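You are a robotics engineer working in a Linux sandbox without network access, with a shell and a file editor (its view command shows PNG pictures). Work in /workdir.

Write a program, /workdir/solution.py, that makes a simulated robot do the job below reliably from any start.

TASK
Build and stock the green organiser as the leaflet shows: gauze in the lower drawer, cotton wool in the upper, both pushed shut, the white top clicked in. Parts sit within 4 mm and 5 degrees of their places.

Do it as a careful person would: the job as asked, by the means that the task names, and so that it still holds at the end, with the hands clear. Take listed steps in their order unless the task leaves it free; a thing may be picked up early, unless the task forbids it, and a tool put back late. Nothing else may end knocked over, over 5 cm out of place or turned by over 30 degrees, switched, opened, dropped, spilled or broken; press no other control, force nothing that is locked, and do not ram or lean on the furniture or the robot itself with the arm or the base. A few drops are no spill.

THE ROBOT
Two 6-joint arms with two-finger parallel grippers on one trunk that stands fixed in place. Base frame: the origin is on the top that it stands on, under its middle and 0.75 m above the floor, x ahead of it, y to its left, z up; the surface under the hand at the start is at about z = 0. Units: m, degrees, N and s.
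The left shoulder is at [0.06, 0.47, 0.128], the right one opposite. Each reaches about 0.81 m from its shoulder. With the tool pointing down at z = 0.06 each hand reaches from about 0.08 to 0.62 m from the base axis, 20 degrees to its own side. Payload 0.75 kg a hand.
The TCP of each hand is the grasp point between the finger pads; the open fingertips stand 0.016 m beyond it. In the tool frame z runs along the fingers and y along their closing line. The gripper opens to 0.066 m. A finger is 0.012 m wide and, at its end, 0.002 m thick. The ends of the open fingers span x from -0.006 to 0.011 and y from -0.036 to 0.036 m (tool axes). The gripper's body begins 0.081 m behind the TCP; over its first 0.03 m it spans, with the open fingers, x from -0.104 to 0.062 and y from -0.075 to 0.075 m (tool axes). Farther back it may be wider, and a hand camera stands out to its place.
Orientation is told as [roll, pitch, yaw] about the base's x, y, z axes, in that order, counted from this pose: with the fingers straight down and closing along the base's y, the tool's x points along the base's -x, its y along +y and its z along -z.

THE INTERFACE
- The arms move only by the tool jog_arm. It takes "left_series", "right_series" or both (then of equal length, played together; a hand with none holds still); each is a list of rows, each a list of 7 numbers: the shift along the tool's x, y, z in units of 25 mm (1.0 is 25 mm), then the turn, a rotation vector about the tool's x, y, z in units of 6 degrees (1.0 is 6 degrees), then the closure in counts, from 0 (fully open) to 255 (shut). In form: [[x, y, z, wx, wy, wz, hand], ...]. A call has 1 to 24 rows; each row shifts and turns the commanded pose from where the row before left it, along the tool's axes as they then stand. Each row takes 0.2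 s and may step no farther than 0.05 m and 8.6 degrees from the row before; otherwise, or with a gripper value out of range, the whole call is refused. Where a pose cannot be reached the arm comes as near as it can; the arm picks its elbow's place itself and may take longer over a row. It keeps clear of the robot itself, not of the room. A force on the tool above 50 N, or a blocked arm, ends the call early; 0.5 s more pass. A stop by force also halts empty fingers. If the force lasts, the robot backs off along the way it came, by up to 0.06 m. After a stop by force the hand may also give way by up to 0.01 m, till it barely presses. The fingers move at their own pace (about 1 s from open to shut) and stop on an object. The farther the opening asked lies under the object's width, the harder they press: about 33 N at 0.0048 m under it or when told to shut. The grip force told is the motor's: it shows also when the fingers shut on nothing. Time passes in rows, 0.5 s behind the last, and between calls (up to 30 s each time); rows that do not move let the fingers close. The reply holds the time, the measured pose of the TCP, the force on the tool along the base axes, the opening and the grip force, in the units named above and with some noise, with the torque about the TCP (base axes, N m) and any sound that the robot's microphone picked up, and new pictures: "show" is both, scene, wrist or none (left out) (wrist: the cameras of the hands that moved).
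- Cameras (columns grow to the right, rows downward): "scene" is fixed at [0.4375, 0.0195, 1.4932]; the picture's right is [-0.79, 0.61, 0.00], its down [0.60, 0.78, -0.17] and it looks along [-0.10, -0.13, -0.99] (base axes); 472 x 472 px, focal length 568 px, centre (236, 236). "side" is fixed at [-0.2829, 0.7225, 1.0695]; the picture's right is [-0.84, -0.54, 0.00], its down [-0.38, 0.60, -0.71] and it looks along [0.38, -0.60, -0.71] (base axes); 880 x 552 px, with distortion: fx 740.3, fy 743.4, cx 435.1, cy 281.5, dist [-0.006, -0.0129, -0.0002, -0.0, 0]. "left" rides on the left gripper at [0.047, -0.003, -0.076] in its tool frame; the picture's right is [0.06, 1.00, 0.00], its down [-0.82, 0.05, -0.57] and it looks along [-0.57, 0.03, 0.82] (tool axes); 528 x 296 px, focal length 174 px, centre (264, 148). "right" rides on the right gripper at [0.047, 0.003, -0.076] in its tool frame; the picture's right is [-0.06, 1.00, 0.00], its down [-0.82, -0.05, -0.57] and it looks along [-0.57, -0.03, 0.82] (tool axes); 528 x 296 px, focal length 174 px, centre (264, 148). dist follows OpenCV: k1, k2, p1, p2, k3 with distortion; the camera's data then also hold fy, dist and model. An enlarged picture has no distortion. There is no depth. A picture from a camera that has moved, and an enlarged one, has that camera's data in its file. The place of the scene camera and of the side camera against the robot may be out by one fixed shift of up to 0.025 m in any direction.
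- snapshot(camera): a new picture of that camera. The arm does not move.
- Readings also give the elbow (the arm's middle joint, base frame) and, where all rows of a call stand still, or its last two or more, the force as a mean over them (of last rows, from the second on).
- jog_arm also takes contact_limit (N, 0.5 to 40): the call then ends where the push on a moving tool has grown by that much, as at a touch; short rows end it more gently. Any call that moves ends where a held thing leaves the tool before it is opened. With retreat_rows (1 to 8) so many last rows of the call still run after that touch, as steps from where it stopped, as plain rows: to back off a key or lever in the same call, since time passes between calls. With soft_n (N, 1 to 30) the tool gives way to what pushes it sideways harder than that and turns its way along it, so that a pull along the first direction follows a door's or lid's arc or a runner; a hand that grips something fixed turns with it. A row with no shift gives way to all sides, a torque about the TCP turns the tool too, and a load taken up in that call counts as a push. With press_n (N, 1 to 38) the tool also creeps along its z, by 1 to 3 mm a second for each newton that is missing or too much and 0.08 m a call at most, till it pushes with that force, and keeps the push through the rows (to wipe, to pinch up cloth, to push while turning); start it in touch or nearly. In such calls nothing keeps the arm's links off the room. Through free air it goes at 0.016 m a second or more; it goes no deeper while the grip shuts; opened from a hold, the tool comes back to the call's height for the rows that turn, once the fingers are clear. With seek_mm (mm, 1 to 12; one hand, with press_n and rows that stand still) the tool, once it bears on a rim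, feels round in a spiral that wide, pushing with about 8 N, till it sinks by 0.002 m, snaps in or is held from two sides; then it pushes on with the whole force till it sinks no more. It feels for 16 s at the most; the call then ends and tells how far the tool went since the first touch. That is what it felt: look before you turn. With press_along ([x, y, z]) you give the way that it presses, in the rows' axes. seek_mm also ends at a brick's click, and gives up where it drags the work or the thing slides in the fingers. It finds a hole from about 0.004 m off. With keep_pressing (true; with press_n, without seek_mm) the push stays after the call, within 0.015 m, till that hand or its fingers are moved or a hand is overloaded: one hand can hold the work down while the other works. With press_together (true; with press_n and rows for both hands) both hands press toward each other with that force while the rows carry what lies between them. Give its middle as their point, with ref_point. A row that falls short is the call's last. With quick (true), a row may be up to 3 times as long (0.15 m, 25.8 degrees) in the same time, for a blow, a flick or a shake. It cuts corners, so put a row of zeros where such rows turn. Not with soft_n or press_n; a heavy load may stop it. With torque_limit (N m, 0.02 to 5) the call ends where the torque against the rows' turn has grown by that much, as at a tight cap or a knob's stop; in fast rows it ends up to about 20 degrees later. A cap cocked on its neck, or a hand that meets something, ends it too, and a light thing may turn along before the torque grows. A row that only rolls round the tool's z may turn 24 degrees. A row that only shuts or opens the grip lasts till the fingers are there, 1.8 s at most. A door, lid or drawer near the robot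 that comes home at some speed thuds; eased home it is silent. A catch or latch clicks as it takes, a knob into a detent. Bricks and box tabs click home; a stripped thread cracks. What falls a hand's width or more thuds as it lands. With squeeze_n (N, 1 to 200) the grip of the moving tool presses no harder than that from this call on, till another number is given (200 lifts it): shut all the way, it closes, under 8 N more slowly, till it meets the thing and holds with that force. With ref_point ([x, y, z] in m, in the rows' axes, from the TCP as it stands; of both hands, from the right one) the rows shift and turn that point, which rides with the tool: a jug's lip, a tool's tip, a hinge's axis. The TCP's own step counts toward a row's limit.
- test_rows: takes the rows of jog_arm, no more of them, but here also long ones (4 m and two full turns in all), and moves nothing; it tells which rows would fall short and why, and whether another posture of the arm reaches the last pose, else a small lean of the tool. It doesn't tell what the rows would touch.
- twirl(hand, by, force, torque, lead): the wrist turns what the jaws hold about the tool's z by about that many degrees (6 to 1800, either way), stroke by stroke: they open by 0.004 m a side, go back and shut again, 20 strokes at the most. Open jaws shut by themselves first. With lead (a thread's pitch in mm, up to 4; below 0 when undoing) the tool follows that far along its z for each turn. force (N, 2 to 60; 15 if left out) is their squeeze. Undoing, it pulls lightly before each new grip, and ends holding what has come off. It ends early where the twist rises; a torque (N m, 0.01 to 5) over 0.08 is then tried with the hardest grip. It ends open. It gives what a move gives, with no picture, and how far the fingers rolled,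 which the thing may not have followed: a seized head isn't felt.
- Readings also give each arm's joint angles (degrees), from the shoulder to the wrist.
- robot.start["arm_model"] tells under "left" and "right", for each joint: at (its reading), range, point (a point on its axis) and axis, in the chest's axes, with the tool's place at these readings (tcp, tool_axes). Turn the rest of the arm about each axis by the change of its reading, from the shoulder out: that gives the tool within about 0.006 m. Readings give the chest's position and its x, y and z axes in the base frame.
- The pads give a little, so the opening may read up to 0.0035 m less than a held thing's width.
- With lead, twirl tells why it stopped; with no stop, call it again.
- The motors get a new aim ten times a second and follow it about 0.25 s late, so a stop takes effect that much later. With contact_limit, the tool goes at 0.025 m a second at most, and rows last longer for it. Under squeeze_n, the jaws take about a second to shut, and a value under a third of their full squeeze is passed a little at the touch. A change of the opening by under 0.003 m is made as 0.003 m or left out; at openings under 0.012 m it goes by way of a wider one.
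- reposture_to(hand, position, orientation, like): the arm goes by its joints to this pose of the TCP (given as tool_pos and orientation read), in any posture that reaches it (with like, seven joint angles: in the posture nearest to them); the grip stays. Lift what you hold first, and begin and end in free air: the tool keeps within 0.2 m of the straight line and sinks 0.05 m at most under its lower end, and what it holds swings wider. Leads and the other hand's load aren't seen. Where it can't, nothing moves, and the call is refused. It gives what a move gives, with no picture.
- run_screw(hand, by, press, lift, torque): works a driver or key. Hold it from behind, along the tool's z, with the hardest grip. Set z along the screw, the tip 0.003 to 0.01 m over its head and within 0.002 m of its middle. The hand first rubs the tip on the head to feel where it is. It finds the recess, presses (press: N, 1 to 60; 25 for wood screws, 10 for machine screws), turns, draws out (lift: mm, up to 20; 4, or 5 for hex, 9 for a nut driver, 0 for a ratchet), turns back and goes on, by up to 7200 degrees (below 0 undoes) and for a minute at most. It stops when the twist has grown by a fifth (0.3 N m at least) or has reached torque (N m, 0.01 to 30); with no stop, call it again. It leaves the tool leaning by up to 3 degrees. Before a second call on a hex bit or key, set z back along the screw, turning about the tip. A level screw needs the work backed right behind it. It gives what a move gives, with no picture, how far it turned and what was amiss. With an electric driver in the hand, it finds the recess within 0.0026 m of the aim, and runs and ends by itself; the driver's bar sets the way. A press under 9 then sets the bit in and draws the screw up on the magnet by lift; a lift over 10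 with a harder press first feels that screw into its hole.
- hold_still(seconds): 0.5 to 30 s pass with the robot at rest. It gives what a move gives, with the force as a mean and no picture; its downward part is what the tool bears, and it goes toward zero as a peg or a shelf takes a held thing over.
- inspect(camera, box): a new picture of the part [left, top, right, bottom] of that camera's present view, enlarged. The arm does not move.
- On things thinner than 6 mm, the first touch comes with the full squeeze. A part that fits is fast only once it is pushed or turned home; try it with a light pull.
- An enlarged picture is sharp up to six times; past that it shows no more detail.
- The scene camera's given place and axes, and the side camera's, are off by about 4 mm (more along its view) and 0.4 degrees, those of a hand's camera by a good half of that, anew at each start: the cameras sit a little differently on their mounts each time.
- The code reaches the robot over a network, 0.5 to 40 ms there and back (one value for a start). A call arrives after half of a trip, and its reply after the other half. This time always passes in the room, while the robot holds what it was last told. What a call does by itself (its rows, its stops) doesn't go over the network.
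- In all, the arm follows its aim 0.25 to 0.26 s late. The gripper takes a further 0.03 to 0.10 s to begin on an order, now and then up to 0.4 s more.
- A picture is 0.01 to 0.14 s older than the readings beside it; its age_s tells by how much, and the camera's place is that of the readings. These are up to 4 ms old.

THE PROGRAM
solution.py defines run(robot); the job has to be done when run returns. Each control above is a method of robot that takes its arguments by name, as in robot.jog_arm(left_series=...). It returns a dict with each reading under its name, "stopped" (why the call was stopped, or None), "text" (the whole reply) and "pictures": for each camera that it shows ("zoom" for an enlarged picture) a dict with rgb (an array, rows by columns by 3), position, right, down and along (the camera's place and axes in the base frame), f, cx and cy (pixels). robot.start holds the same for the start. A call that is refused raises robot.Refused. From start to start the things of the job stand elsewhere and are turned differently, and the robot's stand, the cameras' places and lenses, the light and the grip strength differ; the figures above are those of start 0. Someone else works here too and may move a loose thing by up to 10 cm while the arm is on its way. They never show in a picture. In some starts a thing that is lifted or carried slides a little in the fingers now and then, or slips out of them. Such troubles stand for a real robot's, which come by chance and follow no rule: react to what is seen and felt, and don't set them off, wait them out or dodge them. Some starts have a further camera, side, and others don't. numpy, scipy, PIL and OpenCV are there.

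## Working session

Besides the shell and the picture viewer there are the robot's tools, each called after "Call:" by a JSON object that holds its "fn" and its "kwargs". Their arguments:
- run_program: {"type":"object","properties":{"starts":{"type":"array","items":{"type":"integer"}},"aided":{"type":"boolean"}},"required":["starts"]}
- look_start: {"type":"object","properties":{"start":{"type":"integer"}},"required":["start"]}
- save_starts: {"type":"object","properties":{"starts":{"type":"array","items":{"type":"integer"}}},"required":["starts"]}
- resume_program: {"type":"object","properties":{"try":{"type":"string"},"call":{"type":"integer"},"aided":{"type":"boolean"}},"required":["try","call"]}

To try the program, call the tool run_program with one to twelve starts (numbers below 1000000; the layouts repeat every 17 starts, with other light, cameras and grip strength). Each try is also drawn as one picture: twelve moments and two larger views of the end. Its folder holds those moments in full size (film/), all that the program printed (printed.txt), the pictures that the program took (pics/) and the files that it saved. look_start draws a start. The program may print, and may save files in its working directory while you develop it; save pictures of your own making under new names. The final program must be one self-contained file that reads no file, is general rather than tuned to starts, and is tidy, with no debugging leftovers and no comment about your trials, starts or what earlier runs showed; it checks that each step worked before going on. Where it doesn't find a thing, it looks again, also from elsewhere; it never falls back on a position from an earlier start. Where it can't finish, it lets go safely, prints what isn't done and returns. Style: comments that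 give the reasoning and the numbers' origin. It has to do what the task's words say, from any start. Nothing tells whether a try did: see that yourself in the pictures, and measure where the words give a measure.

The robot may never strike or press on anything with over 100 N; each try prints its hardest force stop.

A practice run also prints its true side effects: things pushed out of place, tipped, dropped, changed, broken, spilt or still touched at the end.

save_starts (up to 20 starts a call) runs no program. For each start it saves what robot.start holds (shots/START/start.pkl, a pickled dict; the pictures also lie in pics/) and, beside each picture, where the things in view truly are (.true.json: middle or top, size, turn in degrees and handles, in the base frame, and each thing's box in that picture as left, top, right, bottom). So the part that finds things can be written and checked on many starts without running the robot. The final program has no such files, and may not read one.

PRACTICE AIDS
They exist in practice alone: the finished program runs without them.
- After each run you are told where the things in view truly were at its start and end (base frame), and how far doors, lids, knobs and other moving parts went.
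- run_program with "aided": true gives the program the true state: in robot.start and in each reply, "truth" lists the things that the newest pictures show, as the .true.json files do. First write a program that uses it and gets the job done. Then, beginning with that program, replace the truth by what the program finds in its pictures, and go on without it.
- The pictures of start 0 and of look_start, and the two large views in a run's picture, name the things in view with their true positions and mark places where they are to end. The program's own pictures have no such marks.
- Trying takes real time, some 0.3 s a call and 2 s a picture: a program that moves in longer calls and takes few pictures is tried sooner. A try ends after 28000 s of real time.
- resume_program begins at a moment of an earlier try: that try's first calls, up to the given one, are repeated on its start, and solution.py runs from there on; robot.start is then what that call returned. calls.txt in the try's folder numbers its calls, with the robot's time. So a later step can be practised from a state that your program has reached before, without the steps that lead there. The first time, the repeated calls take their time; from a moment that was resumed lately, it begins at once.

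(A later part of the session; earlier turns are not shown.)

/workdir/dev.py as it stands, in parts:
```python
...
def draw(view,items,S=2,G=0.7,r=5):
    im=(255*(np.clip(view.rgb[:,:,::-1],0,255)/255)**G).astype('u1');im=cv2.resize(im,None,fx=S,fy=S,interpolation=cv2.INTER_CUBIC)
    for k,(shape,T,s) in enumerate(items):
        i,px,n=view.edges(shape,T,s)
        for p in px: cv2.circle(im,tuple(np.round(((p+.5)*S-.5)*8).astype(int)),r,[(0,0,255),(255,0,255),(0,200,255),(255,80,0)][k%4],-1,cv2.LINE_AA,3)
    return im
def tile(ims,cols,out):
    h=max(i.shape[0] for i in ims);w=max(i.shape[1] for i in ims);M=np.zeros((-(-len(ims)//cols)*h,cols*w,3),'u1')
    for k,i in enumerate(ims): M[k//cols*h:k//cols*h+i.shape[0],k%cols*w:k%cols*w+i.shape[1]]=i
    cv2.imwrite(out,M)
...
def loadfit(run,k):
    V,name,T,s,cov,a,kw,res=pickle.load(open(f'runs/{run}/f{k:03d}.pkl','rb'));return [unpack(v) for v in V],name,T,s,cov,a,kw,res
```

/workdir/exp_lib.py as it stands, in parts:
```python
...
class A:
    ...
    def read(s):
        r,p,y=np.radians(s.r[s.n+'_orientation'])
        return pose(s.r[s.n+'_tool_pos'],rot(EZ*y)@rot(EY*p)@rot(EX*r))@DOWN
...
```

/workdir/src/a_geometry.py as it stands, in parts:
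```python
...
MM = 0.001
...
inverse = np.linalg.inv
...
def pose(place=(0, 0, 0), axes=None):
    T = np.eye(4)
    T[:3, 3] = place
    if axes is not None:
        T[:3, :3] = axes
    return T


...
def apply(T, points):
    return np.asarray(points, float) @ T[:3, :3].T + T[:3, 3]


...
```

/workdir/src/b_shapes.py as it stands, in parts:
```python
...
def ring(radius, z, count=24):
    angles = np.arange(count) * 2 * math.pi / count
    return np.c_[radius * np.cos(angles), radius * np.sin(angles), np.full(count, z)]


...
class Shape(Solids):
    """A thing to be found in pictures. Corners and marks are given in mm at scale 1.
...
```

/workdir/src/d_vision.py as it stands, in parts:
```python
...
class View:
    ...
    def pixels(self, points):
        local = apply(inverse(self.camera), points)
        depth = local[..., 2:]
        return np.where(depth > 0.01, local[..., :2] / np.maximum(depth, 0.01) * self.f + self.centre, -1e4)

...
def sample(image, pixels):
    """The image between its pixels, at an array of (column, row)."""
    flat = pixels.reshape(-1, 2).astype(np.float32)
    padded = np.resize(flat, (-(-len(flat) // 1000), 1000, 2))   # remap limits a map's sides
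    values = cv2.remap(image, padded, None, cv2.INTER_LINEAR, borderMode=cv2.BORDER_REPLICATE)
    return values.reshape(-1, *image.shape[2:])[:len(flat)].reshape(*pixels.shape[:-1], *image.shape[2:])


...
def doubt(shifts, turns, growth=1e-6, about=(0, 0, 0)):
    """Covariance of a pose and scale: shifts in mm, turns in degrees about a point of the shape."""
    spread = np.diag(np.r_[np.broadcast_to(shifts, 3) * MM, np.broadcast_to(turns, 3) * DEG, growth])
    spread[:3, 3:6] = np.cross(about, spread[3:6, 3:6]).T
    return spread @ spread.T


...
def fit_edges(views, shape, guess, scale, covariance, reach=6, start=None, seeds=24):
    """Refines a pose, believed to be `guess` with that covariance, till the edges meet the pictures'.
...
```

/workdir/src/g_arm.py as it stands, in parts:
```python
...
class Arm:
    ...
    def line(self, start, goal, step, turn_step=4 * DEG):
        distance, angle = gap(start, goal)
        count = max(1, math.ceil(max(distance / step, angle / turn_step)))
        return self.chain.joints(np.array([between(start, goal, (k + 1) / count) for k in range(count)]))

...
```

```bash
cd /workdir && cat dev_tail.py e.py mk.sh fake.py ed.py dev.py truth.py sf.py
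```

```text
# ======================= development only =======================
import os, pickle, time, traceback
np.set_printoptions(precision=2, suppress=True, linewidth=200)
U6 = np.array([1e3, 1e3, 1e3, 1 / DEG, 1 / DEG, 1 / DEG])
START = int(os.getcwd().split('start')[-1]) if 'start' in os.getcwd() else 0
T0 = time.time(); COUNT = [0, 0]; BENCH = []
def say(*a):
    print(f'[{time.time()-T0:4.0f}s c{COUNT[0]}]', *a, flush=True)
def true_things(word, s=None):
    return [t for t in TRUTH[(START if s is None else s) % 17]['things'] if word in t['name']]
def true_shell(s=None):
    t = true_things('shell', s)[0]
    return level(*t['centre'][:2], t['foot_top_z'][0], t['yaw'] * DEG), t['size'][0] / .24
def overlay(name, view, items, S=1.5):
    im = (255 * (np.clip(view.rgb[:, :, ::-1], 0, 255) / 255) ** .7).astype('u1'); im = cv2.resize(im, None, fx=S, fy=S, interpolation=cv2.INTER_CUBIC)
    for k, (thing, T) in enumerate(items):
        for p in view.without(thing).edges(thing.shape, T, thing.scale)[1]:
            cv2.circle(im, tuple(np.round(((p + .5) * S - .5) * 8).astype(int)), 5, [(0, 0, 255), (255, 0, 255), (0, 200, 255)][k % 3], -1, cv2.LINE_AA, 3)
    cv2.imwrite(name + '.jpg', im, [1, 85])
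def packed(view):
    return view.but(rgb=cv2.imencode('.png', view.rgb.astype('u1'))[1], smooth=None,
                    screens=[(getattr(b, 'name', ''), b.solids.corner_sets, b.pose, b.berth) for b in view.screens]).__dict__
_locate = locate
def locate(views, thing, covariance, *a, **k):
    t = time.time(); fit = _locate(views, thing, covariance, *a, **k); COUNT[1] += 1
    say(f'fit {COUNT[1]:03d} {thing.name}: match {fit.match:.2f} sup {fit.support:.0f} d', numbers(inverse(thing.pose) @ fit.pose) * U6, 'sd', np.sqrt(np.diag(fit.covariance))[:6] * U6, f'{time.time()-t:.1f}s')
    for i, v in enumerate(views): overlay(f'f{COUNT[1]:03d}_{i}', v, [(thing, fit.pose)])
    pickle.dump(([packed(v.without(thing)) for v in views], thing.name, thing.pose, thing.scale, covariance, a, k, fit.pose), open(f'f{COUNT[1]:03d}.pkl', 'wb'))
    return fit
class Counting:
    def __init__(s, robot): s.robot = robot; s.start = robot.start; s.Refused = robot.Refused
    def __getattr__(s, n):
        def f(**k):
            r = getattr(s.robot, n)(**k); COUNT[0] += 1; s.last = r
            if r.get('stopped'): say('STOPPED', r['stopped'])
            for line in r['text'].split('\n'):
                if any(w in line.lower() for w in ('sound', 'hear', 'click', 'thud')): say('SOUND', line)
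            return r
        return f
MOVES = []
_follow = Arm.follow
def follow(self, postures, *a, **k):
    q0, d0 = self.joints, self.droop.copy()
    try: return _follow(self, postures, *a, **k)
    finally: MOVES.append(dict(call=COUNT[0], arm=self.name, q0=q0, path=np.array(postures), q1=self.joints, aim=self.chain.joints(self.command) + self.offsets, droop=d0, offsets=self.offsets.copy(), force=self.bench.robot.last[self.name + '_ft_force']))
Arm.follow = follow
def truth_shell(bench):
    W, sc = true_shell(); room = np.array(TRUTH[START % 17]['room'])
    bench.shell = Thing('shell', SHELL, shift(.01, -.015, .012) @ W, sc * 1.015, .02); bench.things.append(bench.shell)
    bench.table = bench.shell.pose[2, 3]; bench.furnish(room, .01)
def true_pose(t, shape, sc):
    T = level(*t['centre'], t['yaw'] * DEG)
    if t['tilt'] > 60: T = T @ turn(EY, math.pi / 2)
    return T @ pose(-shape.middle * sc)
def truth_things(bench, look=True):
    W, _ = true_shell(); sc = bench.shell.scale; M = bench.shell.pose @ inverse(W); M = pose(bench.shell.pose[:3, 3] - W[:3, 3])
    if globals().get('FAKE'):
        W, sc = true_shell(); bench.shell.__init__('shell', SHELL, W, sc); M = np.eye(4); bench.table = W[2, 3]
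        for a in bench.arms: a.berth = 0.
    bench.furnish(M @ np.array(TRUTH[START % 17]['room']), .006)
    out = {}
    for name, word, k, shape in (('drawer', 'green drawer', 0, DRAWER), ('drawer2', 'green drawer', 1, DRAWER), ('gauze', 'gauze', 0, GAUZE), ('cotton', 'folded', 0, COTTON), ('bottle', 'spirit', 0, BOTTLE), ('top', 'organiser top', 0, TOP)):
        out[name] = Thing(name, shape, M @ true_pose(true_things(word)[k], shape, sc), sc, .006 * bool(look))
    t = true_things('low long')[0]
    rack = Thing('rack', RACK, M @ level(*t['centre'][:2], W[2, 3], t['yaw'] * DEG) @ shift(y=59 * MM * sc), sc, .006 * bool(look))
    bench.things += [rack, *out.values()]; bench.unseen = []
    if look:
        for th in bench.things[1:]:
            if look is True or th.name in look: say('examine', th.name, examine(bench, th))
    bench.things.remove(rack)
    for d in DIVIDERS:
        out[d.name] = Thing(d.name, d.shape, rack.pose @ rack.at(*d.racked, BOARD), sc); bench.things.append(out[d.name])
    return out
def cached_calibrate(bench):
    if START in CAL and not globals().get('FAKE'):
        T, sc, arms = CAL[START]; bench.shell.__init__('shell', SHELL, np.array(T), sc); bench.table = T[2][3]
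        for a, (o, m) in zip(bench.arms, arms): a.offsets, a.mount, a.berth = np.array(o), np.array(m), 0.
    elif not globals().get('FAKE'):
        S = calibrate(bench); say('misfits', adjust(bench, S))
        open('cal.txt', 'w').write(repr((START, (bench.shell.pose.tolist(), float(bench.shell.scale), [(a.offsets.tolist(), a.mount.tolist()) for a in bench.arms]))))
    W, sc = true_shell(); say('shell err', numbers(inverse(W) @ bench.shell.pose) * U6, bench.shell.scale, sc)
    for a in bench.arms: say(a.name, a.offsets / DEG, numbers(inverse(a.given_mount) @ a.mount) * U6)
def _wrap(cls, name, show):
    f = getattr(cls, name)
    def g(self, *a, **k):
        t = time.time(); r = f(self, *a, **k); say(name, show(self, r), f'{time.time()-t:.1f}s'); return r
    setattr(cls, name, g)
_wrap(Job, 'plan', lambda s, r: f'{type(s).__name__} {s.thing.name} {s.arm.name} cost {COST} at {s.grasp[:3, 3] * 1e3} z {s.grasp[:3, 2]} x {s.grasp[:3, 0]} end {s.way[-1][:3, 3] * 1e3 / s.thing.scale}')
_wrap(Job, 'take', lambda s, r: ('width', s.bench.robot.last[s.arm.name + '_gripper_width'], s.bench.robot.last[s.arm.name + '_grip_force']))
_wrap(Job, 'hover', lambda s, r: (s.misses(s.way[1]).min(0) * 1e3, s.misses(s.way[1]).max(0) * 1e3))
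_wrap(Watch, 'measure', lambda s, r: (numbers(r) * U6 / np.repeat([s.thing.scale, 1], 3), 'cam', numbers(inverse(s.site) @ s.error @ s.site) * U6))
_wrap(Watch, '__init__', lambda s, r: apply(inverse(s.bench.shell.pose), (s.arm.other.tool @ s.arm.other.mount)[:3, 3]) * 1e3)
def run(robot):
    try: main(Counting(robot))
    except Exception: traceback.print_exc(file=__import__('sys').stdout)
    pickle.dump(MOVES, open('moves.pkl', 'wb')); say('end'); print('\n' * 3000)
_rate = rate
def rate(arm, costs, tools, stages, *a):
    r = _rate(arm, costs, tools, stages, *a)
    if len(r) and os.environ.get('WHY'):
        q = arm.chain.joints(np.array(tools)); st = arm.strain(q); total = costs + st.max(1)
        say('rate:', arm.name, 'reach per pose', np.isfinite(st).sum(0), 'all', np.isfinite(total).sum(), 'of', len(total), 'good', np.isfinite(r).sum(), 'best', r.min())
        for i in np.argsort(total)[:np.isfinite(total).sum()][::max(1, np.isfinite(total).sum() // 4)] if r.min() == np.inf else [r.argmin()]:
            out = []
            for part, hand, obstacles in stages:
                c = [arm.clearance(q[i, part], hand, [b]) for b in obstacles]; k = int(np.argmin([x.min() for x in c])); b = obstacles[k]
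                out.append((getattr(b, 'name', 'fix%d' % (arm.bench.fixtures.index(b) if b in arm.bench.fixtures else -1)), (c[k] * 1e3).round().tolist()))
            say('   z', tools[i][1][:3, 2], out)
    return r
_cheapest = cheapest
def cheapest(options):
    options = list(options); COST[:] = [round(float(min([o[0] for o in options], default=np.inf)), 2)]; return _cheapest(options)
COST = []
def main(robot):
    bench=Bench(robot);truth_shell(bench);cached_calibrate(bench)
    T=truth_things(bench,True)
    D=sorted([T['drawer'],T['drawer2']],key=lambda t:norm(t.centre-apply(bench.shell.pose,(-.07,-.16,0))))
    jobs=[DividerJob(bench,T[d.name],d) for d in DIVIDERS] if globals().get('FAKE') else []
    for job in jobs+[DrawerJob(bench,D[0]),StockJob(bench,T['gauze']),DrawerJob(bench,D[1],RAIL),StockJob(bench,T['cotton'],RAIL),BottleJob(bench,T['bottle']),TopJob(bench,T['top'])]:
        try: job.do()
        except Setback as e:
            say('SETBACK',job.thing.name,e,[(x.name,x.lineno) for x in traceback.extract_tb(e.__traceback__)[1:]])
            if any(a.hand.load for a in bench.arms): raise
            bench.fitted.append(job.thing)
#!/bin/bash
cd /workdir; (echo "CAL=dict(["; for f in runs/*/cal.txt; do [ -f $f ] && cat $f && echo ,; done; echo "])") > dev_cal.py
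cat src/[a-z]_*.py dev_truth.py dev_cal.py dev_tail.py ${1:-e.py} > solution.py; python3 -c "import solution"
"""kinematic stand-in for the robot: python3 fake.py layouts..."""
import sys,os,time,numpy as np
sys.path.insert(0,'/workdir');import truth
os.makedirs('/tmp/fake',exist_ok=True);os.chdir('/tmp/fake')
import solution as S
class Fake:
    class Refused(Exception): pass
    def __init__(s,n):
        s.start=truth.start(n);s.r=dict(s.start);s.T={};s.M={};s.r['time']=0
        for a in('left','right'):
            r,p,y=np.radians(s.r[a+'_orientation']);s.T[a]=S.pose(s.r[a+'_tool_pos'],S.rot(S.EZ*y)@S.rot(S.EY*p)@S.rot(S.EX*r))@S.DOWN
            s.M[a]=S.inverse(s.T[a])@S.given_camera(s.start['pictures'][a])
    def hold_still(s,seconds): return dict(s.r)
    def jog_arm(s,**k):
        for a in s.T:
            rows=k.get(a+'_series',[]);assert len(rows)<=24
            for row in rows:
                v=np.array(row[:6])*S.ROW_UNITS;assert S.norm(v[:3])<.05 and S.norm(v[3:])<8.6*S.DEG,row
                s.T[a]=s.T[a]@S.small(v);s.r[a+'_gripper_width']=.066*(1-row[6]/255);s.r['time']+=.2
                if row[6]==255: s.r[a+'_gripper_width']=getattr(S,'FAKE_WIDTH',0)
            s.r[a+'_tool_pos']=s.T[a][:3,3].copy();s.r[a+'_orientation']=S.Rotation.from_matrix((s.T[a]@S.DOWN)[:3,:3]).as_euler('xyz',degrees=True)
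        s.r['time']+=.5;return dict(s.r)
    def inspect(s,camera,box):
        p=dict(s.start['pictures'][camera]);h,w=p['rgb'].shape[:2];assert 0<=box[0]<box[2]<=w and 0<=box[1]<box[3]<=h,box
        z=w/(box[2]-box[0]);p.update(f=p['f']*z,cx=(p['cx']-box[0])*z,cy=(p['cy']-box[1])*z)
        if camera in s.T: C=s.T[camera]@s.M[camera];p.update(position=C[:3,3],right=C[:3,0],down=C[:3,1],along=C[:3,2])
        return dict(pictures=dict(zoom=p),stopped=None,text='')
S.FRICTION[:]=0;S.FAKE=True
S.locate=lambda views,thing,*a,**k: S.Fit(thing.pose,thing.scale,.8,300,S.doubt(.3,.1))
if __name__=='__main__':
    for n in map(int,sys.argv[1:]):
        S.START=n;S.T0=time.time();S.COUNT[0]=0;print('=== layout',n);f=Fake(n)
        try: S.main(S.Counting(f))
        except Exception as e: print("FAIL",repr(e)[:200],[(x.name,x.lineno) for x in S.traceback.extract_tb(e.__traceback__)[1:]])
        print('robot time',round(f.r['time']),'cpu',round(time.time()-S.T0))
def sub(f,a,b,n=1):
    s=open(f).read();assert a in s,(f,a);open(f,'w').write(s.replace(a,b,n))
def cut(f,a,b,new):
    s=open(f).read();i=s.index(a);k=s.index(b,i) if b else len(s);open(f,'w').write(s[:i]+new+s[k:])
import glob
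A,B,C,D,E,F,G,H,I=(glob.glob(f'/workdir/src/{c}_*.py')[0] for c in 'abcdefghi');M='/workdir/src/m_jobs.py';T='/workdir/dev_tail.py'
K='/workdir/src/k_survey.py';N='/workdir/src/n_parts.py';Z='/workdir/src/z_main.py'
import pickle,sys,time,glob,json,os
for f in sorted(glob.glob('/workdir/src/[a-z]_*.py')): exec(compile(open(f).read(),f,'exec'))
np.set_printoptions(precision=2,suppress=True,linewidth=200)
U6=np.array([1e3,1e3,1e3,1/DEG,1/DEG,1/DEG])
def draw(view,items,S=2,G=0.7,r=5):
    im=(255*(np.clip(view.rgb[:,:,::-1],0,255)/255)**G).astype('u1');im=cv2.resize(im,None,fx=S,fy=S,interpolation=cv2.INTER_CUBIC)
    for k,(shape,T,s) in enumerate(items):
        i,px,n=view.edges(shape,T,s)
        for p in px: cv2.circle(im,tuple(np.round(((p+.5)*S-.5)*8).astype(int)),r,[(0,0,255),(255,0,255),(0,200,255),(255,80,0)][k%4],-1,cv2.LINE_AA,3)
    return im
def tile(ims,cols,out):
    h=max(i.shape[0] for i in ims);w=max(i.shape[1] for i in ims);M=np.zeros((-(-len(ims)//cols)*h,cols*w,3),'u1')
    for k,i in enumerate(ims): M[k//cols*h:k//cols*h+i.shape[0],k%cols*w:k%cols*w+i.shape[1]]=i
    cv2.imwrite(out,M)
def read_pose(r,n):
    a,b,c=np.radians(r[n+'_orientation']);return pose(r[n+'_tool_pos'],rot(EZ*c)@rot(EY*b)@rot(EX*a))@DOWN
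def unpack(d):
    v=View.__new__(View);v.__dict__.update(d);v.rgb=cv2.imdecode(d['rgb'],1).astype('f4');v.smooth=cv2.GaussianBlur(v.rgb,(0,0),.6)
    v.screens=[]
    for n,c,T,b in d['screens']: B=Body(Solids(c),T,b);B.name=n;v.screens.append(B)
    return v
def loadfit(run,k):
    V,name,T,s,cov,a,kw,res=pickle.load(open(f'runs/{run}/f{k:03d}.pkl','rb'));return [unpack(v) for v in V],name,T,s,cov,a,kw,res
import json,glob,pickle
def things(s):
    seen={}
    for f in glob.glob(f'/workdir/shots/{s}/pics/*.true.json'):
        for t in json.load(open(f))['things']:
            seen[(t['name'],tuple(t['centre']))]=t
    return [t for k,t in sorted(seen.items())]
def start(s): return pickle.load(open(f'/workdir/shots/{s}/start.pkl','rb'))
"""show fits: sf.py run k1 k2 ... (env S scale, RAW=1 adds plain picture, COLS)"""
exec(open('dev.py').read())
SH=dict(shell=SHELL,rack=RACK,drawer=DRAWER,drawer2=DRAWER,gauze=GAUZE,cotton=COTTON,bottle=BOTTLE,top=TOP,**{d.name:d.shape for d in DIVIDERS})
SH['cotton wool']=COTTON
if __name__=='__main__':
    ims=[];S=float(os.environ.get('S',1.5))
    for k in map(int,sys.argv[2:]):
        V,name,T,s,cov,a,kw,res=loadfit(sys.argv[1],k)
        for v in V:
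            if os.environ.get('RAW'): ims.append(draw(v,[],S,.55))
            ims.append(draw(v,[(SH[name],res,s)]+[(SH[name],T,s)]*bool(os.environ.get('PRIOR')),S,.55));cv2.putText(ims[-1],str(k),(4,16),0,.6,(0,255,255))
    tile(ims,int(os.environ.get('COLS',2)),'v/a.png')
```

View /workdir/start0/pics/000_side.png

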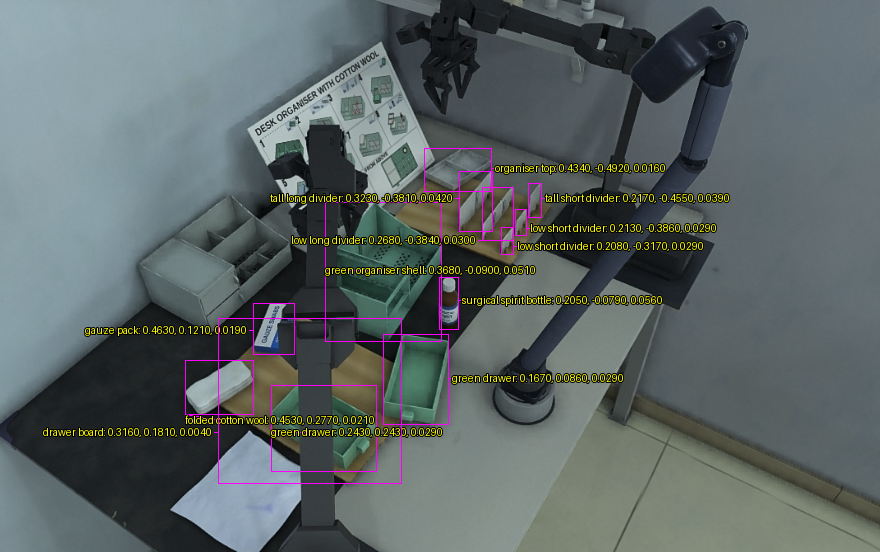

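```bash
cd /workdir && ls runs runs/015_start12 | head -120; cat an16.py; grep . runs/015_start12/printed.txt | cut -c1-220 | tail -80
```

```text
runs:
002_start10
003_start2
004_start1
004_start3
006_start1
007_start1
008_start1
009_start1
009_start18
010_start1
010_start3
011_start1
011_start4
012_start1
012_start3
013_start1
013_start3
014_start0
014_start3
015_start12
015_start13

runs/015_start12:
cal.txt
calls.txt
f001.pkl
f001_0.jpg
f002.pkl
f002_0.jpg
f003.pkl
f003_0.jpg
f004.pkl
f004_0.jpg
f005.pkl
f005_0.jpg
f006.pkl
f006_0.jpg
f007.pkl
f007_0.jpg
f008.pkl
f008_0.jpg
f009.pkl
f009_0.jpg
f010.pkl
f010_0.jpg
f011.pkl
f011_0.jpg
f012.pkl
f012_0.jpg
f013.pkl
f013_0.jpg
f014.pkl
f014_0.jpg
f015.pkl
f015_0.jpg
f016.pkl
f016_0.jpg
f017.pkl
f017_0.jpg
f018.pkl
f018_0.jpg
f019.pkl
f019_0.jpg
f020.pkl
f020_0.jpg
f021.pkl
f021_0.jpg
f022.pkl
f022_0.jpg
f023.pkl
f023_0.jpg
f024.pkl
f024_0.jpg
f025.pkl
f025_0.jpg
f026.pkl
f026_0.jpg
f027.pkl
f027_0.jpg
f028.pkl
f028_0.jpg
f029.pkl
f029_0.jpg
f030.pkl
f030_0.jpg
f031.pkl
f031_0.jpg
f032.pkl
f032_0.jpg
f033.pkl
f033_0.jpg
f034.pkl
f034_0.jpg
f035.pkl
f035_0.jpg
f036.pkl
f036_0.jpg
f037.pkl
f037_0.jpg
f038.pkl
f038_0.jpg
f039.pkl
f039_0.jpg
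f040.pkl
f040_0.jpg
f041.pkl
f041_0.jpg
f042.pkl
f042_0.jpg
f043.pkl
f043_0.jpg
f044.pkl
f044_0.jpg
f045.pkl
f045_0.jpg
f046.pkl
f046_0.jpg
f047.pkl
f047_0.jpg
__name__='x';exec(open('sf.py').read())
def bottle(p):
    r0,z0,R,z1,r2,z2,r3,zc,rc,b1,b2,b3,b4=p
    marks=[[q,np.cross(EZ,q),EZ*side,unit(q*(1,1,0))] for z,side in((b1,0),(b2,1),(b3,-1),(b4,0)) for q in ring(R,z,36)]
    return Shape([np.vstack([ring(r0,0),ring(R,z0),ring(R,z1),ring(r2,z2),ring(r3,zc)]),np.vstack([ring(rc,zc),ring(rc,110.2)])],'white',marks,2.5)
data=[]
for run,k in (('015_start12',20),('015_start13',20),('015_start12',22),('015_start12',23)):
    V,name,T,s,cov,a,kw,res=loadfit(run,k);data.append((V,pose(np.r_[res[:2,3],T[2,3] if k==20 else data[0][1][2,3]]),s))
V,name,T,s,cov,a,kw,res=loadfit('015_start12',32);V[0].screens=V[0].screens[-1:]*0;data.append((V,data[0][1].copy(),s));data[-1][1][:2,3]=[b for b in loadfit('015_start12',32)[0][0].screens if b.name=='bottle'][0].pose[:2,3]
def score(p,show=False):
    B=bottle(p);F=[fit_edges(V,B,T,s,doubt((4,4,1.5),(.7,.7,.01)),10 if i==4 else 5) for i,(V,T,s) in enumerate(data)]
    if show: tile([draw(V[0],[(B,f.pose,s)],1.6,.6) for (V,T,s),f in zip(data,F)],2,'v/a.png');print([(round(f.match,2),numbers(inverse(T)@f.pose)*U6) for (V,T,s),f in zip(data,F)])
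    return sum(f.match for f in F)
p=np.array([14.5,3,17.1,70,15.5,77,7,92,10.8,9,13,54,58.]);best=score(p)
for step in(2,1,.5,.25):
    for rep in range(2):
        for i in range(len(p)):
            for d in(1,-1):
                q=p.copy();q[i]+=d*step*(.25 if i in(2,8) else 1);v=score(q)
                if v>best+.003: best,p=v,q
    print(step,best,p)
score(p,True)
[ 106s c42] misfits [25.74  3.36  1.89  2.45  1.2   1.03  1.33  0.9   0.95  0.56  0.73  0.5   1.15  1.94]
[ 106s c42] shell err [-3.22 -0.71 -0.8   0.    0.    0.87] 1.0191651803672217 1.0166666666666666
[ 106s c42] left [-0.88  0.88 -0.71  4.67  1.65  1.93] [-1.14 -1.89  1.65 -0.01 -0.1   0.04]
[ 106s c42] right [ 2.75  0.76 -0.74 -5.54 -1.05  0.51] [ 0.71 -1.76 -2.89 -0.16 -0.06 -0.03]
[ 118s c46] fit 015 rack: match 0.63 sup 292 d [ 0.88  4.61 -0.81 -0.08  0.19  0.41] sd [0.16 0.09 0.23 0.1  0.17 0.08] 0.5s
[ 118s c46] examine rack True
[ 126s c50] fit 016 drawer: match 0.73 sup 257 d [-1.48  0.14 -3.92 -5.05 -0.23  0.8 ] sd [0.16 0.09 0.2  0.25 0.29 0.09] 0.4s
[ 126s c50] examine drawer True
[ 132s c54] fit 017 drawer2: match 0.77 sup 298 d [-1.19 -1.56 -3.55 -0.4  -0.34  0.33] sd [0.17 0.12 0.24 0.17 0.21 0.09] 0.4s
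[ 132s c54] examine drawer2 True
[ 139s c58] fit 018 gauze: match 0.64 sup 107 d [-0.08 -0.44 -7.32  4.21 -2.8   2.22] sd [0.35 0.18 0.56 0.57 0.71 0.29] 0.2s
[ 139s c58] examine gauze True
[ 145s c62] fit 019 cotton: match 0.42 sup 68 d [ 0.22  5.24  1.94  0.52 -1.53 -0.13] sd [0.32 0.3  0.53 0.47 0.51 0.27] 0.2s
[ 146s c62] examine cotton True
[ 152s c66] fit 020 bottle: match 0.46 sup 62 d [ 0.69 -5.81  1.58 -0.93  0.1  -6.08] sd [0.19 0.34 0.68 0.24 0.13 3.45] 0.2s
[ 152s c66] examine bottle True
[ 159s c70] fit 021 top: match 0.77 sup 283 d [-2.43  4.85 -0.32 -0.45  0.22 -0.07] sd [0.11 0.11 0.26 0.21 0.45 0.1 ] 0.4s
[ 159s c70] examine top True
[ 160s c70] plan DrawerJob drawer left cost [0.46] at [-41.73  -2.36  32.23] z [ 0.    0.34 -0.94] x [-0.   -0.94 -0.34] end [ -74.35 -100.7     2.7 ] 0.6s
[ 160s c70] plan SetAside bottle right cost [0.11] at [  0.     0.   109.94] z [ 0.  0. -1.] x [-0. -1.  0.] end [  14.5  -246.58    0.  ] 0.5s
[ 166s c73] fit 022 bottle: match 0.51 sup 54 d [-0.49  2.44 -1.4   0.89 -0.26  0.87] sd [0.15 0.16 0.84 0.12 0.1  1.81] 0.1s
[ 169s c76] fit 023 bottle: match 0.48 sup 55 d [ 1.33  2.03 -0.79  0.85 -0.63  0.64] sd [0.17 0.19 0.54 0.14 0.11 1.84] 0.0s
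[ 174s c80] take ('width', 0.0208, 33.0) 14.3s
[ 190s c86] plan DrawerJob drawer left cost [0.46] at [-41.73  -2.36  32.23] z [ 0.    0.34 -0.94] x [-0.   -0.94 -0.34] end [ -74.35 -100.7     2.7 ] 0.8s
[ 203s c93] fit 024 drawer: match 0.71 sup 166 d [-0.83  0.47  0.84 -0.36  0.24 -0.24] sd [0.19 0.69 0.31 0.34 0.29 0.11] 0.2s
[ 206s c96] fit 025 drawer: match 0.67 sup 114 d [-0.13 -0.63 -0.16  0.03 -0.24  0.04] sd [0.2  1.18 0.27 0.25 0.31 0.12] 0.0s
[ 212s c100] take ('width', 0.0022, 33.0) 22.4s
[ 237s c107] __init__ [ 123.44 -241.96  124.54] 9.2s
[ 238s c109] fit 026 shell: match 0.60 sup 256 d [-0.13 -0.25  0.44 -0.36  0.    0.32] sd [0.42 0.47 0.24 0.12 0.12 0.2 ] 0.4s
[ 238s c109] fit 027 shell: match 0.45 sup 13 d [-0.09 -1.13  0.07 -0.02 -0.02 -0.19] sd [1.62 1.27 0.89 0.34 0.32 0.56] 0.1s
[ 239s c109] fit 028 drawer: match 0.68 sup 140 d [-2.19  1.64 -2.15  0.27  0.75  0.43] sd [0.75 1.19 0.29 0.3  0.17 0.73] 0.2s
[ 239s c109] fit 029 drawer: match 0.77 sup 53 d [-0.71  0.26 -1.35  0.35 -0.35 -0.85] sd [0.24 1.75 0.27 0.25 0.27 0.27] 0.0s
[ 239s c109] measure (array([ -77.49, -163.22,   28.65,    0.54,    1.04,    0.03]), 'cam', array([-0.24, -0.36, -1.67, -0.35, -0.29, -0.31])) 1.7s
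[ 242s c112] fit 030 shell: match 0.58 sup 312 d [-0.51  0.35 -0.14 -0.03  0.13 -0.05] sd [0.35 0.4  0.2  0.09 0.09 0.16] 0.2s
[ 242s c112] fit 031 shell: match 0.72 sup 13 d [-0.52 -0.19 -0.57  0.01  0.05 -0.03] sd [1.73 1.31 0.96 0.35 0.33 0.56] 0.1s
[ 242s c112] fit 032 drawer: match 0.75 sup 183 d [-0.86  0.5  -1.24 -0.13 -0.15  0.45] sd [0.64 0.96 0.33 0.31 0.14 0.57] 0.1s
[ 242s c112] fit 033 drawer: match 0.77 sup 52 d [ 0.27 -0.65  0.84  0.07 -0.03 -0.54] sd [0.26 1.63 0.28 0.27 0.27 0.28] 0.0s
[ 242s c112] measure (array([ -75.77, -154.75,    2.94,    0.14,    0.05,   -0.07]), 'cam', array([-0.59, -0.7 , -1.67, -0.3 , -0.18, -0.42])) 1.2s
[ 247s c116] hover (array([ 0.18,  0.38, -0.41]), array([0.44, 1.17, 0.05])) 8.6s
[ 250s c119] fit 034 shell: match 0.55 sup 294 d [ 0.26  1.28  0.16  0.04 -0.04 -0.09] sd [0.33 0.38 0.19 0.09 0.09 0.15] 0.2s
[ 250s c119] fit 035 shell: match 0.63 sup 13 d [-0.07 -0.46  0.11 -0.02 -0.04 -0.03] sd [2.15 1.52 1.04 0.35 0.33 0.58] 0.1s
[ 250s c119] fit 036 drawer: match 0.71 sup 187 d [-0.42 -0.63 -0.39 -0.34 -0.05  0.25] sd [0.52 0.41 0.27 0.16 0.12 0.29] 0.1s
[ 250s c119] fit 037 drawer: match 0.75 sup 51 d [-0.04  0.41 -0.3   0.22 -0.14 -0.46] sd [0.26 1.4  0.28 0.26 0.28 0.28] 0.0s
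[ 250s c119] measure (array([ -73.23, -147.54,    3.24,   -0.18,    0.48,   -0.69]), 'cam', array([-1.26, -0.95, -1.72, -0.44, -0.24, -0.78])) 1.2s
[ 258s c124] fit 038 shell: match 0.15 sup 64 d [ 2.89  0.24  2.9   1.63 -0.32  1.04] sd [0.46 0.61 0.31 0.13 0.13 0.2 ] 0.1s
[ 259s c124] fit 039 shell: match 0.20 sup 60 d [-0.05  6.89 -0.91  0.01 -0.21 -1.22] sd [0.28 0.49 0.6  0.32 0.13 0.18] 0.1s
[ 259s c124] fit 040 drawer: match 0.25 sup 88 d [ 4.12 -2.53  0.92  1.91 -0.1  -1.7 ] sd [0.61 0.26 0.31 0.14 0.18 0.19] 0.1s
[ 259s c124] fit 041 drawer: match 0.59 sup 78 d [ 0.89 -0.31 -4.99  0.16 -0.21 -0.46] sd [0.34 1.76 0.41 0.42 0.55 0.24] 0.0s
[ 259s c124] SETBACK drawer the shell is not where it should be [('do', 1435), ('put', 1501), ('g', 1719), ('measure', 1232)]
[ 259s c124] SETBACK gauze no arm can get there [('do', 1432), ('make_room', 1341), ('do', 1618), ('g', 1719), ('plan', 1317), ('cheapest', 1745), ('cheapest', 1273)]
[ 260s c124] plan DrawerJob drawer2 left cost [0.99] at [-41.73 -50.96  31.75] z [ 0.  0. -1.] x [-0.  1.  0.] end [-74.35 -60.7   46.5 ] 0.4s
[ 272s c130] fit 042 drawer2: match 0.77 sup 184 d [1.28 0.07 1.59 0.16 0.19 0.04] sd [0.15 0.17 0.29 0.34 0.22 0.13] 0.2s
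[ 275s c133] fit 043 drawer2: match 0.77 sup 127 d [ 0.67 -0.05 -0.43  0.03  0.13 -0.02] sd [0.15 0.3  0.22 0.3  0.2  0.15] 0.0s
[ 280s c137] take ('width', 0.0016, 33.5) 20.1s
[ 286s c139] __init__ [ 124.51 -240.24  124.27] 1.2s
[ 289s c141] fit 044 shell: match 0.39 sup 136 d [12.5  20.65  9.12 -0.38  1.37  0.36] sd [0.53 0.74 0.35 0.19 0.16 0.25] 0.4s
[ 289s c141] fit 045 shell: match 0.00 sup 0 d [-0.  0. -0.  0. -0. -0.] sd [3.  3.  2.  0.4 0.4 1.2] 0.1s
[ 290s c141] fit 046 drawer2: match 0.66 sup 92 d [ 0.96 -1.42  3.61  0.   -0.01 -0.02] sd [1.06 1.09 0.31 0.28 0.28 0.91] 0.2s
[ 290s c141] fit 047 drawer2: match 0.70 sup 57 d [-0.31 -0.45 -1.81 -0.02  0.85  0.16] sd [0.25 1.47 0.33 0.44 0.29 0.37] 0.0s
[ 290s c141] SETBACK drawer2 the shell is not where it should be [('do', 1434), ('carry', 1397), ('g', 1719), ('measure', 1232)]
Traceback (most recent call last):
  File "solution.py", line 1727, in run
    try: main(Counting(robot))
         ~~~~^^^^^^^^^^^^^^^^^
  File "solution.py", line 1753, in main
    try: job.do()
         ~~~~~~^^
  File "solution.py", line 1434, in do
    self.carry()
    ~~~~~~~~~~^^
  File "solution.py", line 1397, in carry
    self.watch.measure(reach=40)
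    ~~~~~~~~~~~~~~~~~~^^^^^^^^^^
  File "solution.py", line 1719, in g
    t = time.time(); r = f(self, *a, **k); say(name, show(self, r), f'{time.time()-t:.1f}s'); return r
                         ~^^^^^^^^^^^^^^^
  File "solution.py", line 1232, in measure
    raise Setback(f"the {body.name} is not where it should be")
<run_path>.Setback: the shell is not where it should be
[ 290s c141] end
```

```bash
cd /workdir && cat > an17.py <<'EOF'
__name__='x';exec(open('sf.py').read())
B=Shape([np.vstack([ring(15.7,0),ring(17.1,4),ring(17.1,73),ring(8,94)]),np.vstack([ring(10.8,94),ring(10.8,110.2)])],'white',(),2.5)
ims=[]
for run,k in (('015_start12',20),('015_start13',20),('015_start12',22),('015_start12',23)):
    V,name,T,s,cov,a,kw,res=loadfit(run,k)
    if k==20: z=T[2,3]
    f=fit_edges(V,B,pose(np.r_[res[:2,3],z]),s,doubt((4,4,1.5),(.7,.7,.01)),5);print(f.match,f.pose[:3,3]*1e3,z)
    zs=np.arange(112,-4,-.25);eye=apply(inverse(f.pose),V[0].camera[:3,3]);a0=math.atan2(eye[1],eye[0]);an=a0+np.linspace(-1.4,1.4,220)
    P=np.stack(np.broadcast_arrays(17.1*np.cos(an),17.1*np.sin(an),zs[:,None]),-1)*MM*s
    im=sample(V[0].rgb,V[0].pixels(apply(f.pose,P)));im=(255*(im[...,::-1]/255)**.6).astype('u1').copy()
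    for zz in range(0,111,10): cv2.line(im,(0,int((112-zz)*4)),(12,int((112-zz)*4)),(0,0,255));cv2.putText(im,str(zz),(14,int((112-zz)*4)+4),0,.4,(0,0,255))
    ims.append(im)
    ims.append(draw(V[0],[(B,f.pose,s)],1.5,.6)[:,250:550])
tile(ims,4,'v/a.png')
EOF
python3 an17.py
```

```text
0.5667671511034389 [194.5  -24.87  -0.77] -0.0029533254820626035
0.64231544873315 [ 284.06 -157.56   -5.3 ] -0.006601976834416007
0.6040218369223073 [194.41 -24.23  -2.23] -0.006601976834416007
0.5873097676224295 [195.77 -23.28  -2.07] -0.006601976834416007
```

View /workdir/v/a.png

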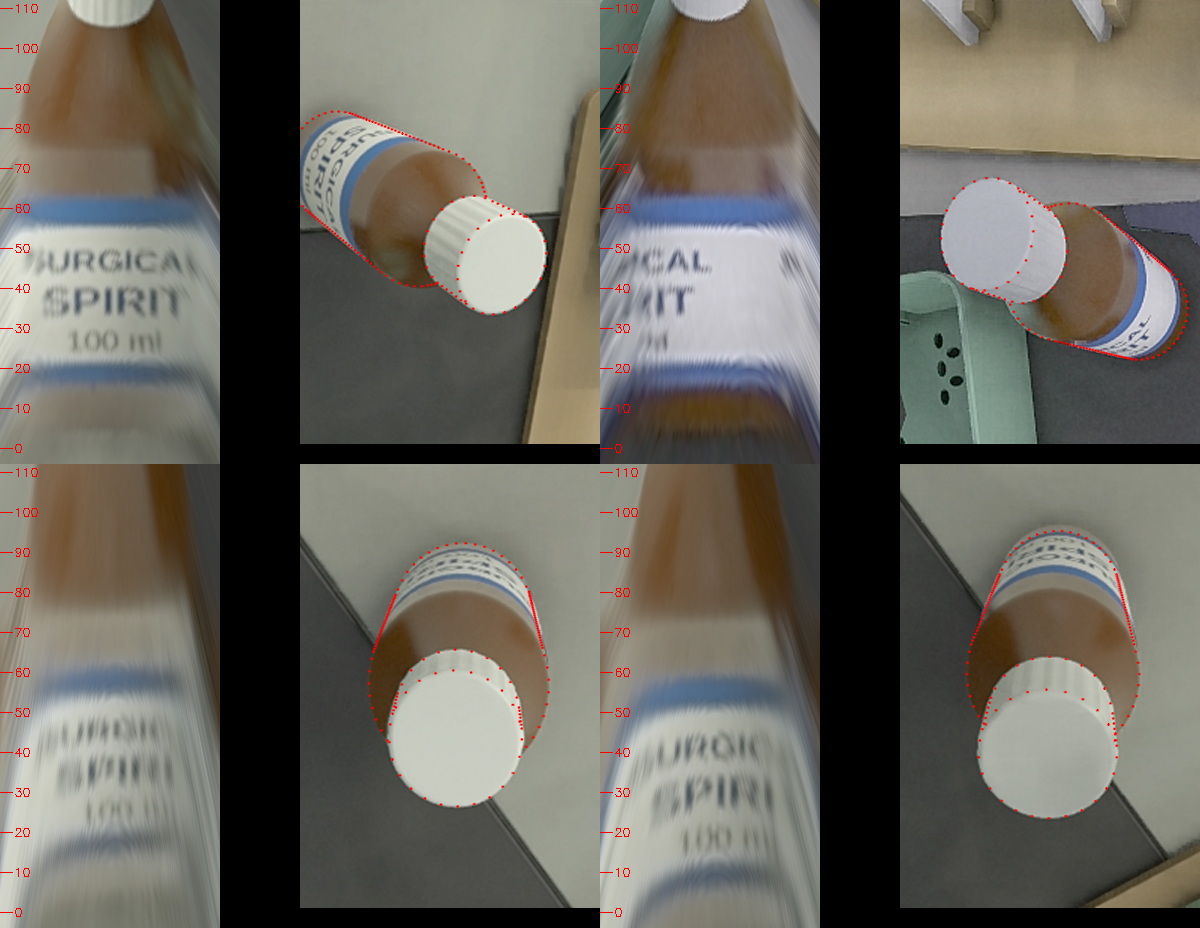

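```bash
cd /workdir && grep . runs/015_start13/printed.txt | cut -c1-170 | tail -62 | head -50; tail -32 runs/015_start13/calls.txt | cut -c1-120; python3 -c "
import json,glob
print(json.dumps(json.load(open(sorted(glob.glob('shots/13/pics/*scene*.true.json'))[0])))[:1800])"
```

```text
[   7s c3] fit 001 shell: match 0.72 sup 792 d [-13.48 -15.79 -13.06  -2.32  -0.43   3.72] sd [0.13 0.13 0.26 0.12 0.09 0.05] 1.3s
[  12s c5] fit 002 shell: match 0.73 sup 593 d [-3.84 -5.49 -4.9  -1.24  1.49 -1.65] sd [0.23 0.18 0.24 0.14 0.08 0.06] 1.1s
[  16s c7] fit 003 shell: match 0.78 sup 769 d [-0.82  1.54 -0.03 -0.09  0.01 -0.08] sd [0.18 0.13 0.26 0.13 0.09 0.05] 1.1s
[  30s c11] fit 004 shell: match 0.78 sup 835 d [-0.2  -0.59 -0.06 -0.07 -0.06 -0.06] sd [0.14 0.14 0.25 0.12 0.08 0.05] 1.2s
[  34s c13] fit 005 shell: match 0.72 sup 764 d [ 0.24 -0.86  0.16 -0.18  0.13  0.11] sd [0.12 0.16 0.26 0.13 0.11 0.06] 1.1s
[  38s c15] fit 006 shell: match 0.74 sup 853 d [ 0.74 -0.3   0.94 -0.19 -0.07 -0.06] sd [0.12 0.15 0.22 0.1  0.09 0.05] 1.1s
[  43s c17] fit 007 shell: match 0.76 sup 992 d [ 0.22  0.    0.57  0.03 -0.01  0.  ] sd [0.06 0.1  0.11 0.1  0.05 0.04] 1.0s
[  52s c20] fit 008 shell: match 0.76 sup 777 d [  8.5  -11.96  -8.65  -2.45   0.67  -2.41] sd [0.09 0.18 0.21 0.11 0.09 0.07] 1.0s
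[  60s c23] fit 009 shell: match 0.74 sup 836 d [3.16 5.49 2.76 0.35 0.16 0.15] sd [0.11 0.16 0.19 0.1  0.09 0.07] 0.9s
[  65s c25] fit 010 shell: match 0.73 sup 883 d [ 0.08 -1.03 -1.34 -0.18 -0.09  0.11] sd [0.09 0.1  0.11 0.11 0.07 0.07] 0.8s
[  69s c27] fit 011 shell: match 0.79 sup 988 d [ 0.96 -1.28 -0.96 -0.06  0.    0.05] sd [0.07 0.09 0.12 0.07 0.07 0.04] 0.9s
[  75s c29] fit 012 shell: match 0.79 sup 842 d [ 0.17 -0.32 -0.31 -0.04 -0.02 -0.05] sd [0.09 0.12 0.19 0.13 0.09 0.06] 0.9s
[  86s c32] fit 013 shell: match 0.80 sup 806 d [ 0.21 -0.34 -0.01 -0.08  0.09 -0.01] sd [0.09 0.11 0.17 0.12 0.07 0.05] 1.0s
[  93s c35] fit 014 shell: match 0.76 sup 873 d [ 0.28 -0.38 -0.33 -0.21  0.14  0.14] sd [0.12 0.13 0.2  0.11 0.09 0.06] 1.2s
[  95s c35] misfits [0.92 0.5  0.73 0.6  0.69 1.13 0.29 0.65 0.9  0.28 0.73 0.31 0.43 0.7 ]
[  95s c35] shell err [-1.7   1.49 -0.44  0.    0.    0.55] 1.0737439095244674 1.0666666666666667
[  95s c35] left [ 0.11 -0.05  0.14  0.87  0.19  3.78] [ 2.03  1.1   1.3   0.1  -0.25 -0.05]
[  95s c35] right [ 1.01  0.18 -0.1  -1.84 -1.42 -1.22] [-2.99 -0.56 -0.1  -0.24 -0.14 -0.11]
[ 102s c38] fit 015 rack: match 0.66 sup 324 d [ 0.42  2.35 -1.57  0.17 -0.31  0.91] sd [0.16 0.12 0.27 0.13 0.17 0.07] 0.6s
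[ 102s c38] examine rack True
[ 107s c41] fit 016 drawer: match 0.83 sup 254 d [ 1.12  1.03 -0.03  5.93  0.96  0.7 ] sd [0.21 0.15 0.25 0.14 0.3  0.1 ] 0.3s
[ 107s c41] examine drawer True
[ 114s c45] fit 017 drawer2: match 0.87 sup 285 d [ 0.16  1.96 -0.51  0.37 -0.17  0.15] sd [0.18 0.15 0.25 0.23 0.3  0.09] 0.4s
[ 114s c45] examine drawer2 True
[ 120s c49] fit 018 gauze: match 0.77 sup 126 d [-1.22  0.82 -1.04  0.06  4.7   0.54] sd [0.13 0.23 0.45 0.43 0.47 0.13] 0.2s
[ 120s c49] examine gauze True
[ 126s c53] fit 019 cotton: match 0.48 sup 79 d [ 2.99 -4.39  4.47 -1.78  4.17  0.97] sd [0.21 0.26 0.42 0.32 0.48 0.18] 0.2s
[ 126s c53] examine cotton True
[ 136s c58] fit 020 bottle: match 0.56 sup 70 d [-1.72  0.05  1.07  0.4   0.87 -0.57] sd [0.37 0.27 0.62 0.16 0.24 3.61] 0.1s
[ 136s c58] examine bottle True
[ 142s c62] fit 021 top: match 0.75 sup 256 d [-3.32 -1.16 -1.16  0.37  0.1   0.77] sd [0.15 0.1  0.23 0.27 0.26 0.13] 0.3s
[ 142s c62] examine top True
[ 143s c62] plan DrawerJob drawer left cost [0.53] at [43.97 -2.63 34.36] z [ 0.    0.34 -0.94] x [-0.   -0.94 -0.34] end [ -74.35 -100.7     2.7 ] 0.6s
[ 152s c67] fit 022 drawer: match 0.86 sup 224 d [ 0.44 -0.06  0.09 -0.01 -0.23 -0.07] sd [0.13 0.64 0.27 0.32 0.19 0.1 ] 0.2s
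[ 155s c70] fit 023 drawer: match 0.88 sup 172 d [-0.42  0.03  0.32 -0.   -0.02  0.03] sd [0.13 1.02 0.22 0.24 0.19 0.1 ] 0.1s
[ 160s c73] take ('width', 0.0019, 32.7) 17.0s
[ 169s c76] __init__ [304.18 -71.27 193.7 ] 0.7s
[ 171s c78] fit 024 shell: match 0.83 sup 36 d [-10.5   -1.52  11.25   0.82  -1.54   0.36] sd [3.46 2.43 2.8  0.7  0.8  0.79] 0.3s
[ 171s c78] fit 025 shell: match 0.00 sup 0 d [ 0. -0.  0. -0. -0.  0.] sd [2.68 2.47 1.89 0.38 0.4  0.87] 0.0s
[ 172s c78] fit 026 drawer: match 0.00 sup 0 d [ 0.  0. -0. -0. -0. -0.] sd [3.28 5.66 5.15 5.04 2.08 1.71] 0.1s
[ 172s c78] fit 027 drawer: match 0.18 sup 7 d [-2.48 -2.16  5.99 -4.42  2.05 -0.59] sd [0.78 4.12 0.95 1.3  0.91 0.56] 0.2s
[ 172s c78] SETBACK drawer the drawer is not where it should be [('do', 1434), ('carry', 1397), ('g', 1719), ('measure', 1232)]
Traceback (most recent call last):
  File "solution.py", line 1727, in run
    try: main(Counting(robot))
         ~~~~^^^^^^^^^^^^^^^^^
  File "solution.py", line 1753, in main
    try: job.do()
         ~~~~~~^^
  File "solution.py", line 1434, in do
47 117.5 s jog_arm
48 119.0 s jog_arm
49 119.0 s inspect
50 121.2 s jog_arm
51 123.9 s jog_arm
52 125.5 s jog_arm
53 125.5 s inspect
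54 127.3 s jog_arm
55 131.0 s jog_arm
56 134.7 s jog_arm
57 136.0 s jog_arm
58 136.0 s inspect
59 137.8 s jog_arm
60 140.9 s jog_arm
61 142.4 s jog_arm
62 142.4 s inspect
63 144.9 s jog_arm
64 148.4 s jog_arm
65 152.0 s jog_arm
66 153.3 s jog_arm
67 153.3 s inspect
68 154.6 s jog_arm
69 156.1 s jog_arm
70 156.1 s inspect
71 157.5 s jog_arm
72 158.6 s jog_arm
73 160.2 s jog_arm
74 162.2 s jog_arm
75 164.9 s jog_arm
76 166.8 s jog_arm
77 167.5 s inspect
78 167.5 s inspect
{"time_s": 0.0, "things": [{"name": "green organiser shell", "centre": [0.408, -0.037, 0.047], "size": [0.256, 0.162, 0.107], "yaw": -76.0, "tilt": 0, "foot_top_z": [-0.006, 0.101], "box": [96, 158, 216, 291]}, {"name": "tall long divider", "centre": [0.366, -0.331, 0.038], "size": [0.155, 0.011, 0.07], "yaw": -92.0, "tilt": 1, "foot_top_z": [0.002, 0.073], "box": [235, 153, 268, 183]}, {"name": "low long divider", "centre": [0.309, -0.329, 0.026], "size": [0.155, 0.011, 0.047], "yaw": -92.0, "tilt": 0, "foot_top_z": [0.003, 0.049], "box": [251, 156, 295, 198]}, {"name": "tall short divider", "centre": [0.248, -0.398, 0.035], "size": [0.056, 0.003, 0.064], "yaw": -92.0, "tilt": 0, "foot_top_z": [0.003, 0.067], "box": [301, 159, 320, 183]}, {"name": "low short divider", "centre": [0.253, -0.254, 0.024], "size": [0.051, 0.003, 0.043], "yaw": -92.0, "tilt": 0, "foot_top_z": [0.003, 0.045], "box": [261, 201, 277, 219]}, {"name": "low short divider", "centre": [0.25, -0.325, 0.024], "size": [0.051, 0.003, 0.043], "yaw": -92.0, "tilt": 0, "foot_top_z": [0.003, 0.045], "box": [281, 182, 298, 201]}, {"name": "surgical spirit bottle", "centre": [0.283, -0.159, 0.053], "size": [0.037, 0.037, 0.118], "yaw": 8.0, "tilt": 0, "foot_top_z": [-0.006, 0.111], "box": [226, 212, 242, 238]}, {"name": "green drawer", "centre":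 [0.241, 0.324, 0.024], "size": [0.089, 0.172, 0.042], "yaw": 105.0, "tilt": 0, "foot_top_z": [0.003, 0.045], "box": [53, 354, 139, 426]}, {"name": "green drawer", "centre": [0.172, 0.183, 0.023], "size": [0.089, 0.172, 0.042], "yaw": -91.0, "tilt": 6, "foot_top_z": [-0.008, 0.053], "box": [122, 324, 199, 404]}, {"name": "gauze pack", "centre": [0.39, 0.186, 0.014], "size": [0.052, 0.113, 0.021], "yaw": 66.0, "tilt": 0, "foot_top_z": [0.003, 0.024], "box": [81, 274, 98
```

```bash
cd /workdir && RAW=1 PRIOR=1 S=1.3 python3 sf.py 015_start13 24 27 && ls runs/015_start13/film runs/015_start13 | grep -v '^f0'
```

```text
runs/015_start13:
cal.txt
calls.txt
film
film.png
moves.pkl
pics
printed.txt
solution.py

runs/015_start13/film:
00_0s.png
01_16s.png
02_31s.png
03_48s.png
04_65s.png
05_81s.png
06_99s.png
07_111s.png
08_124s.png
09_141s.png
10_158s.png
11_168s.png
```

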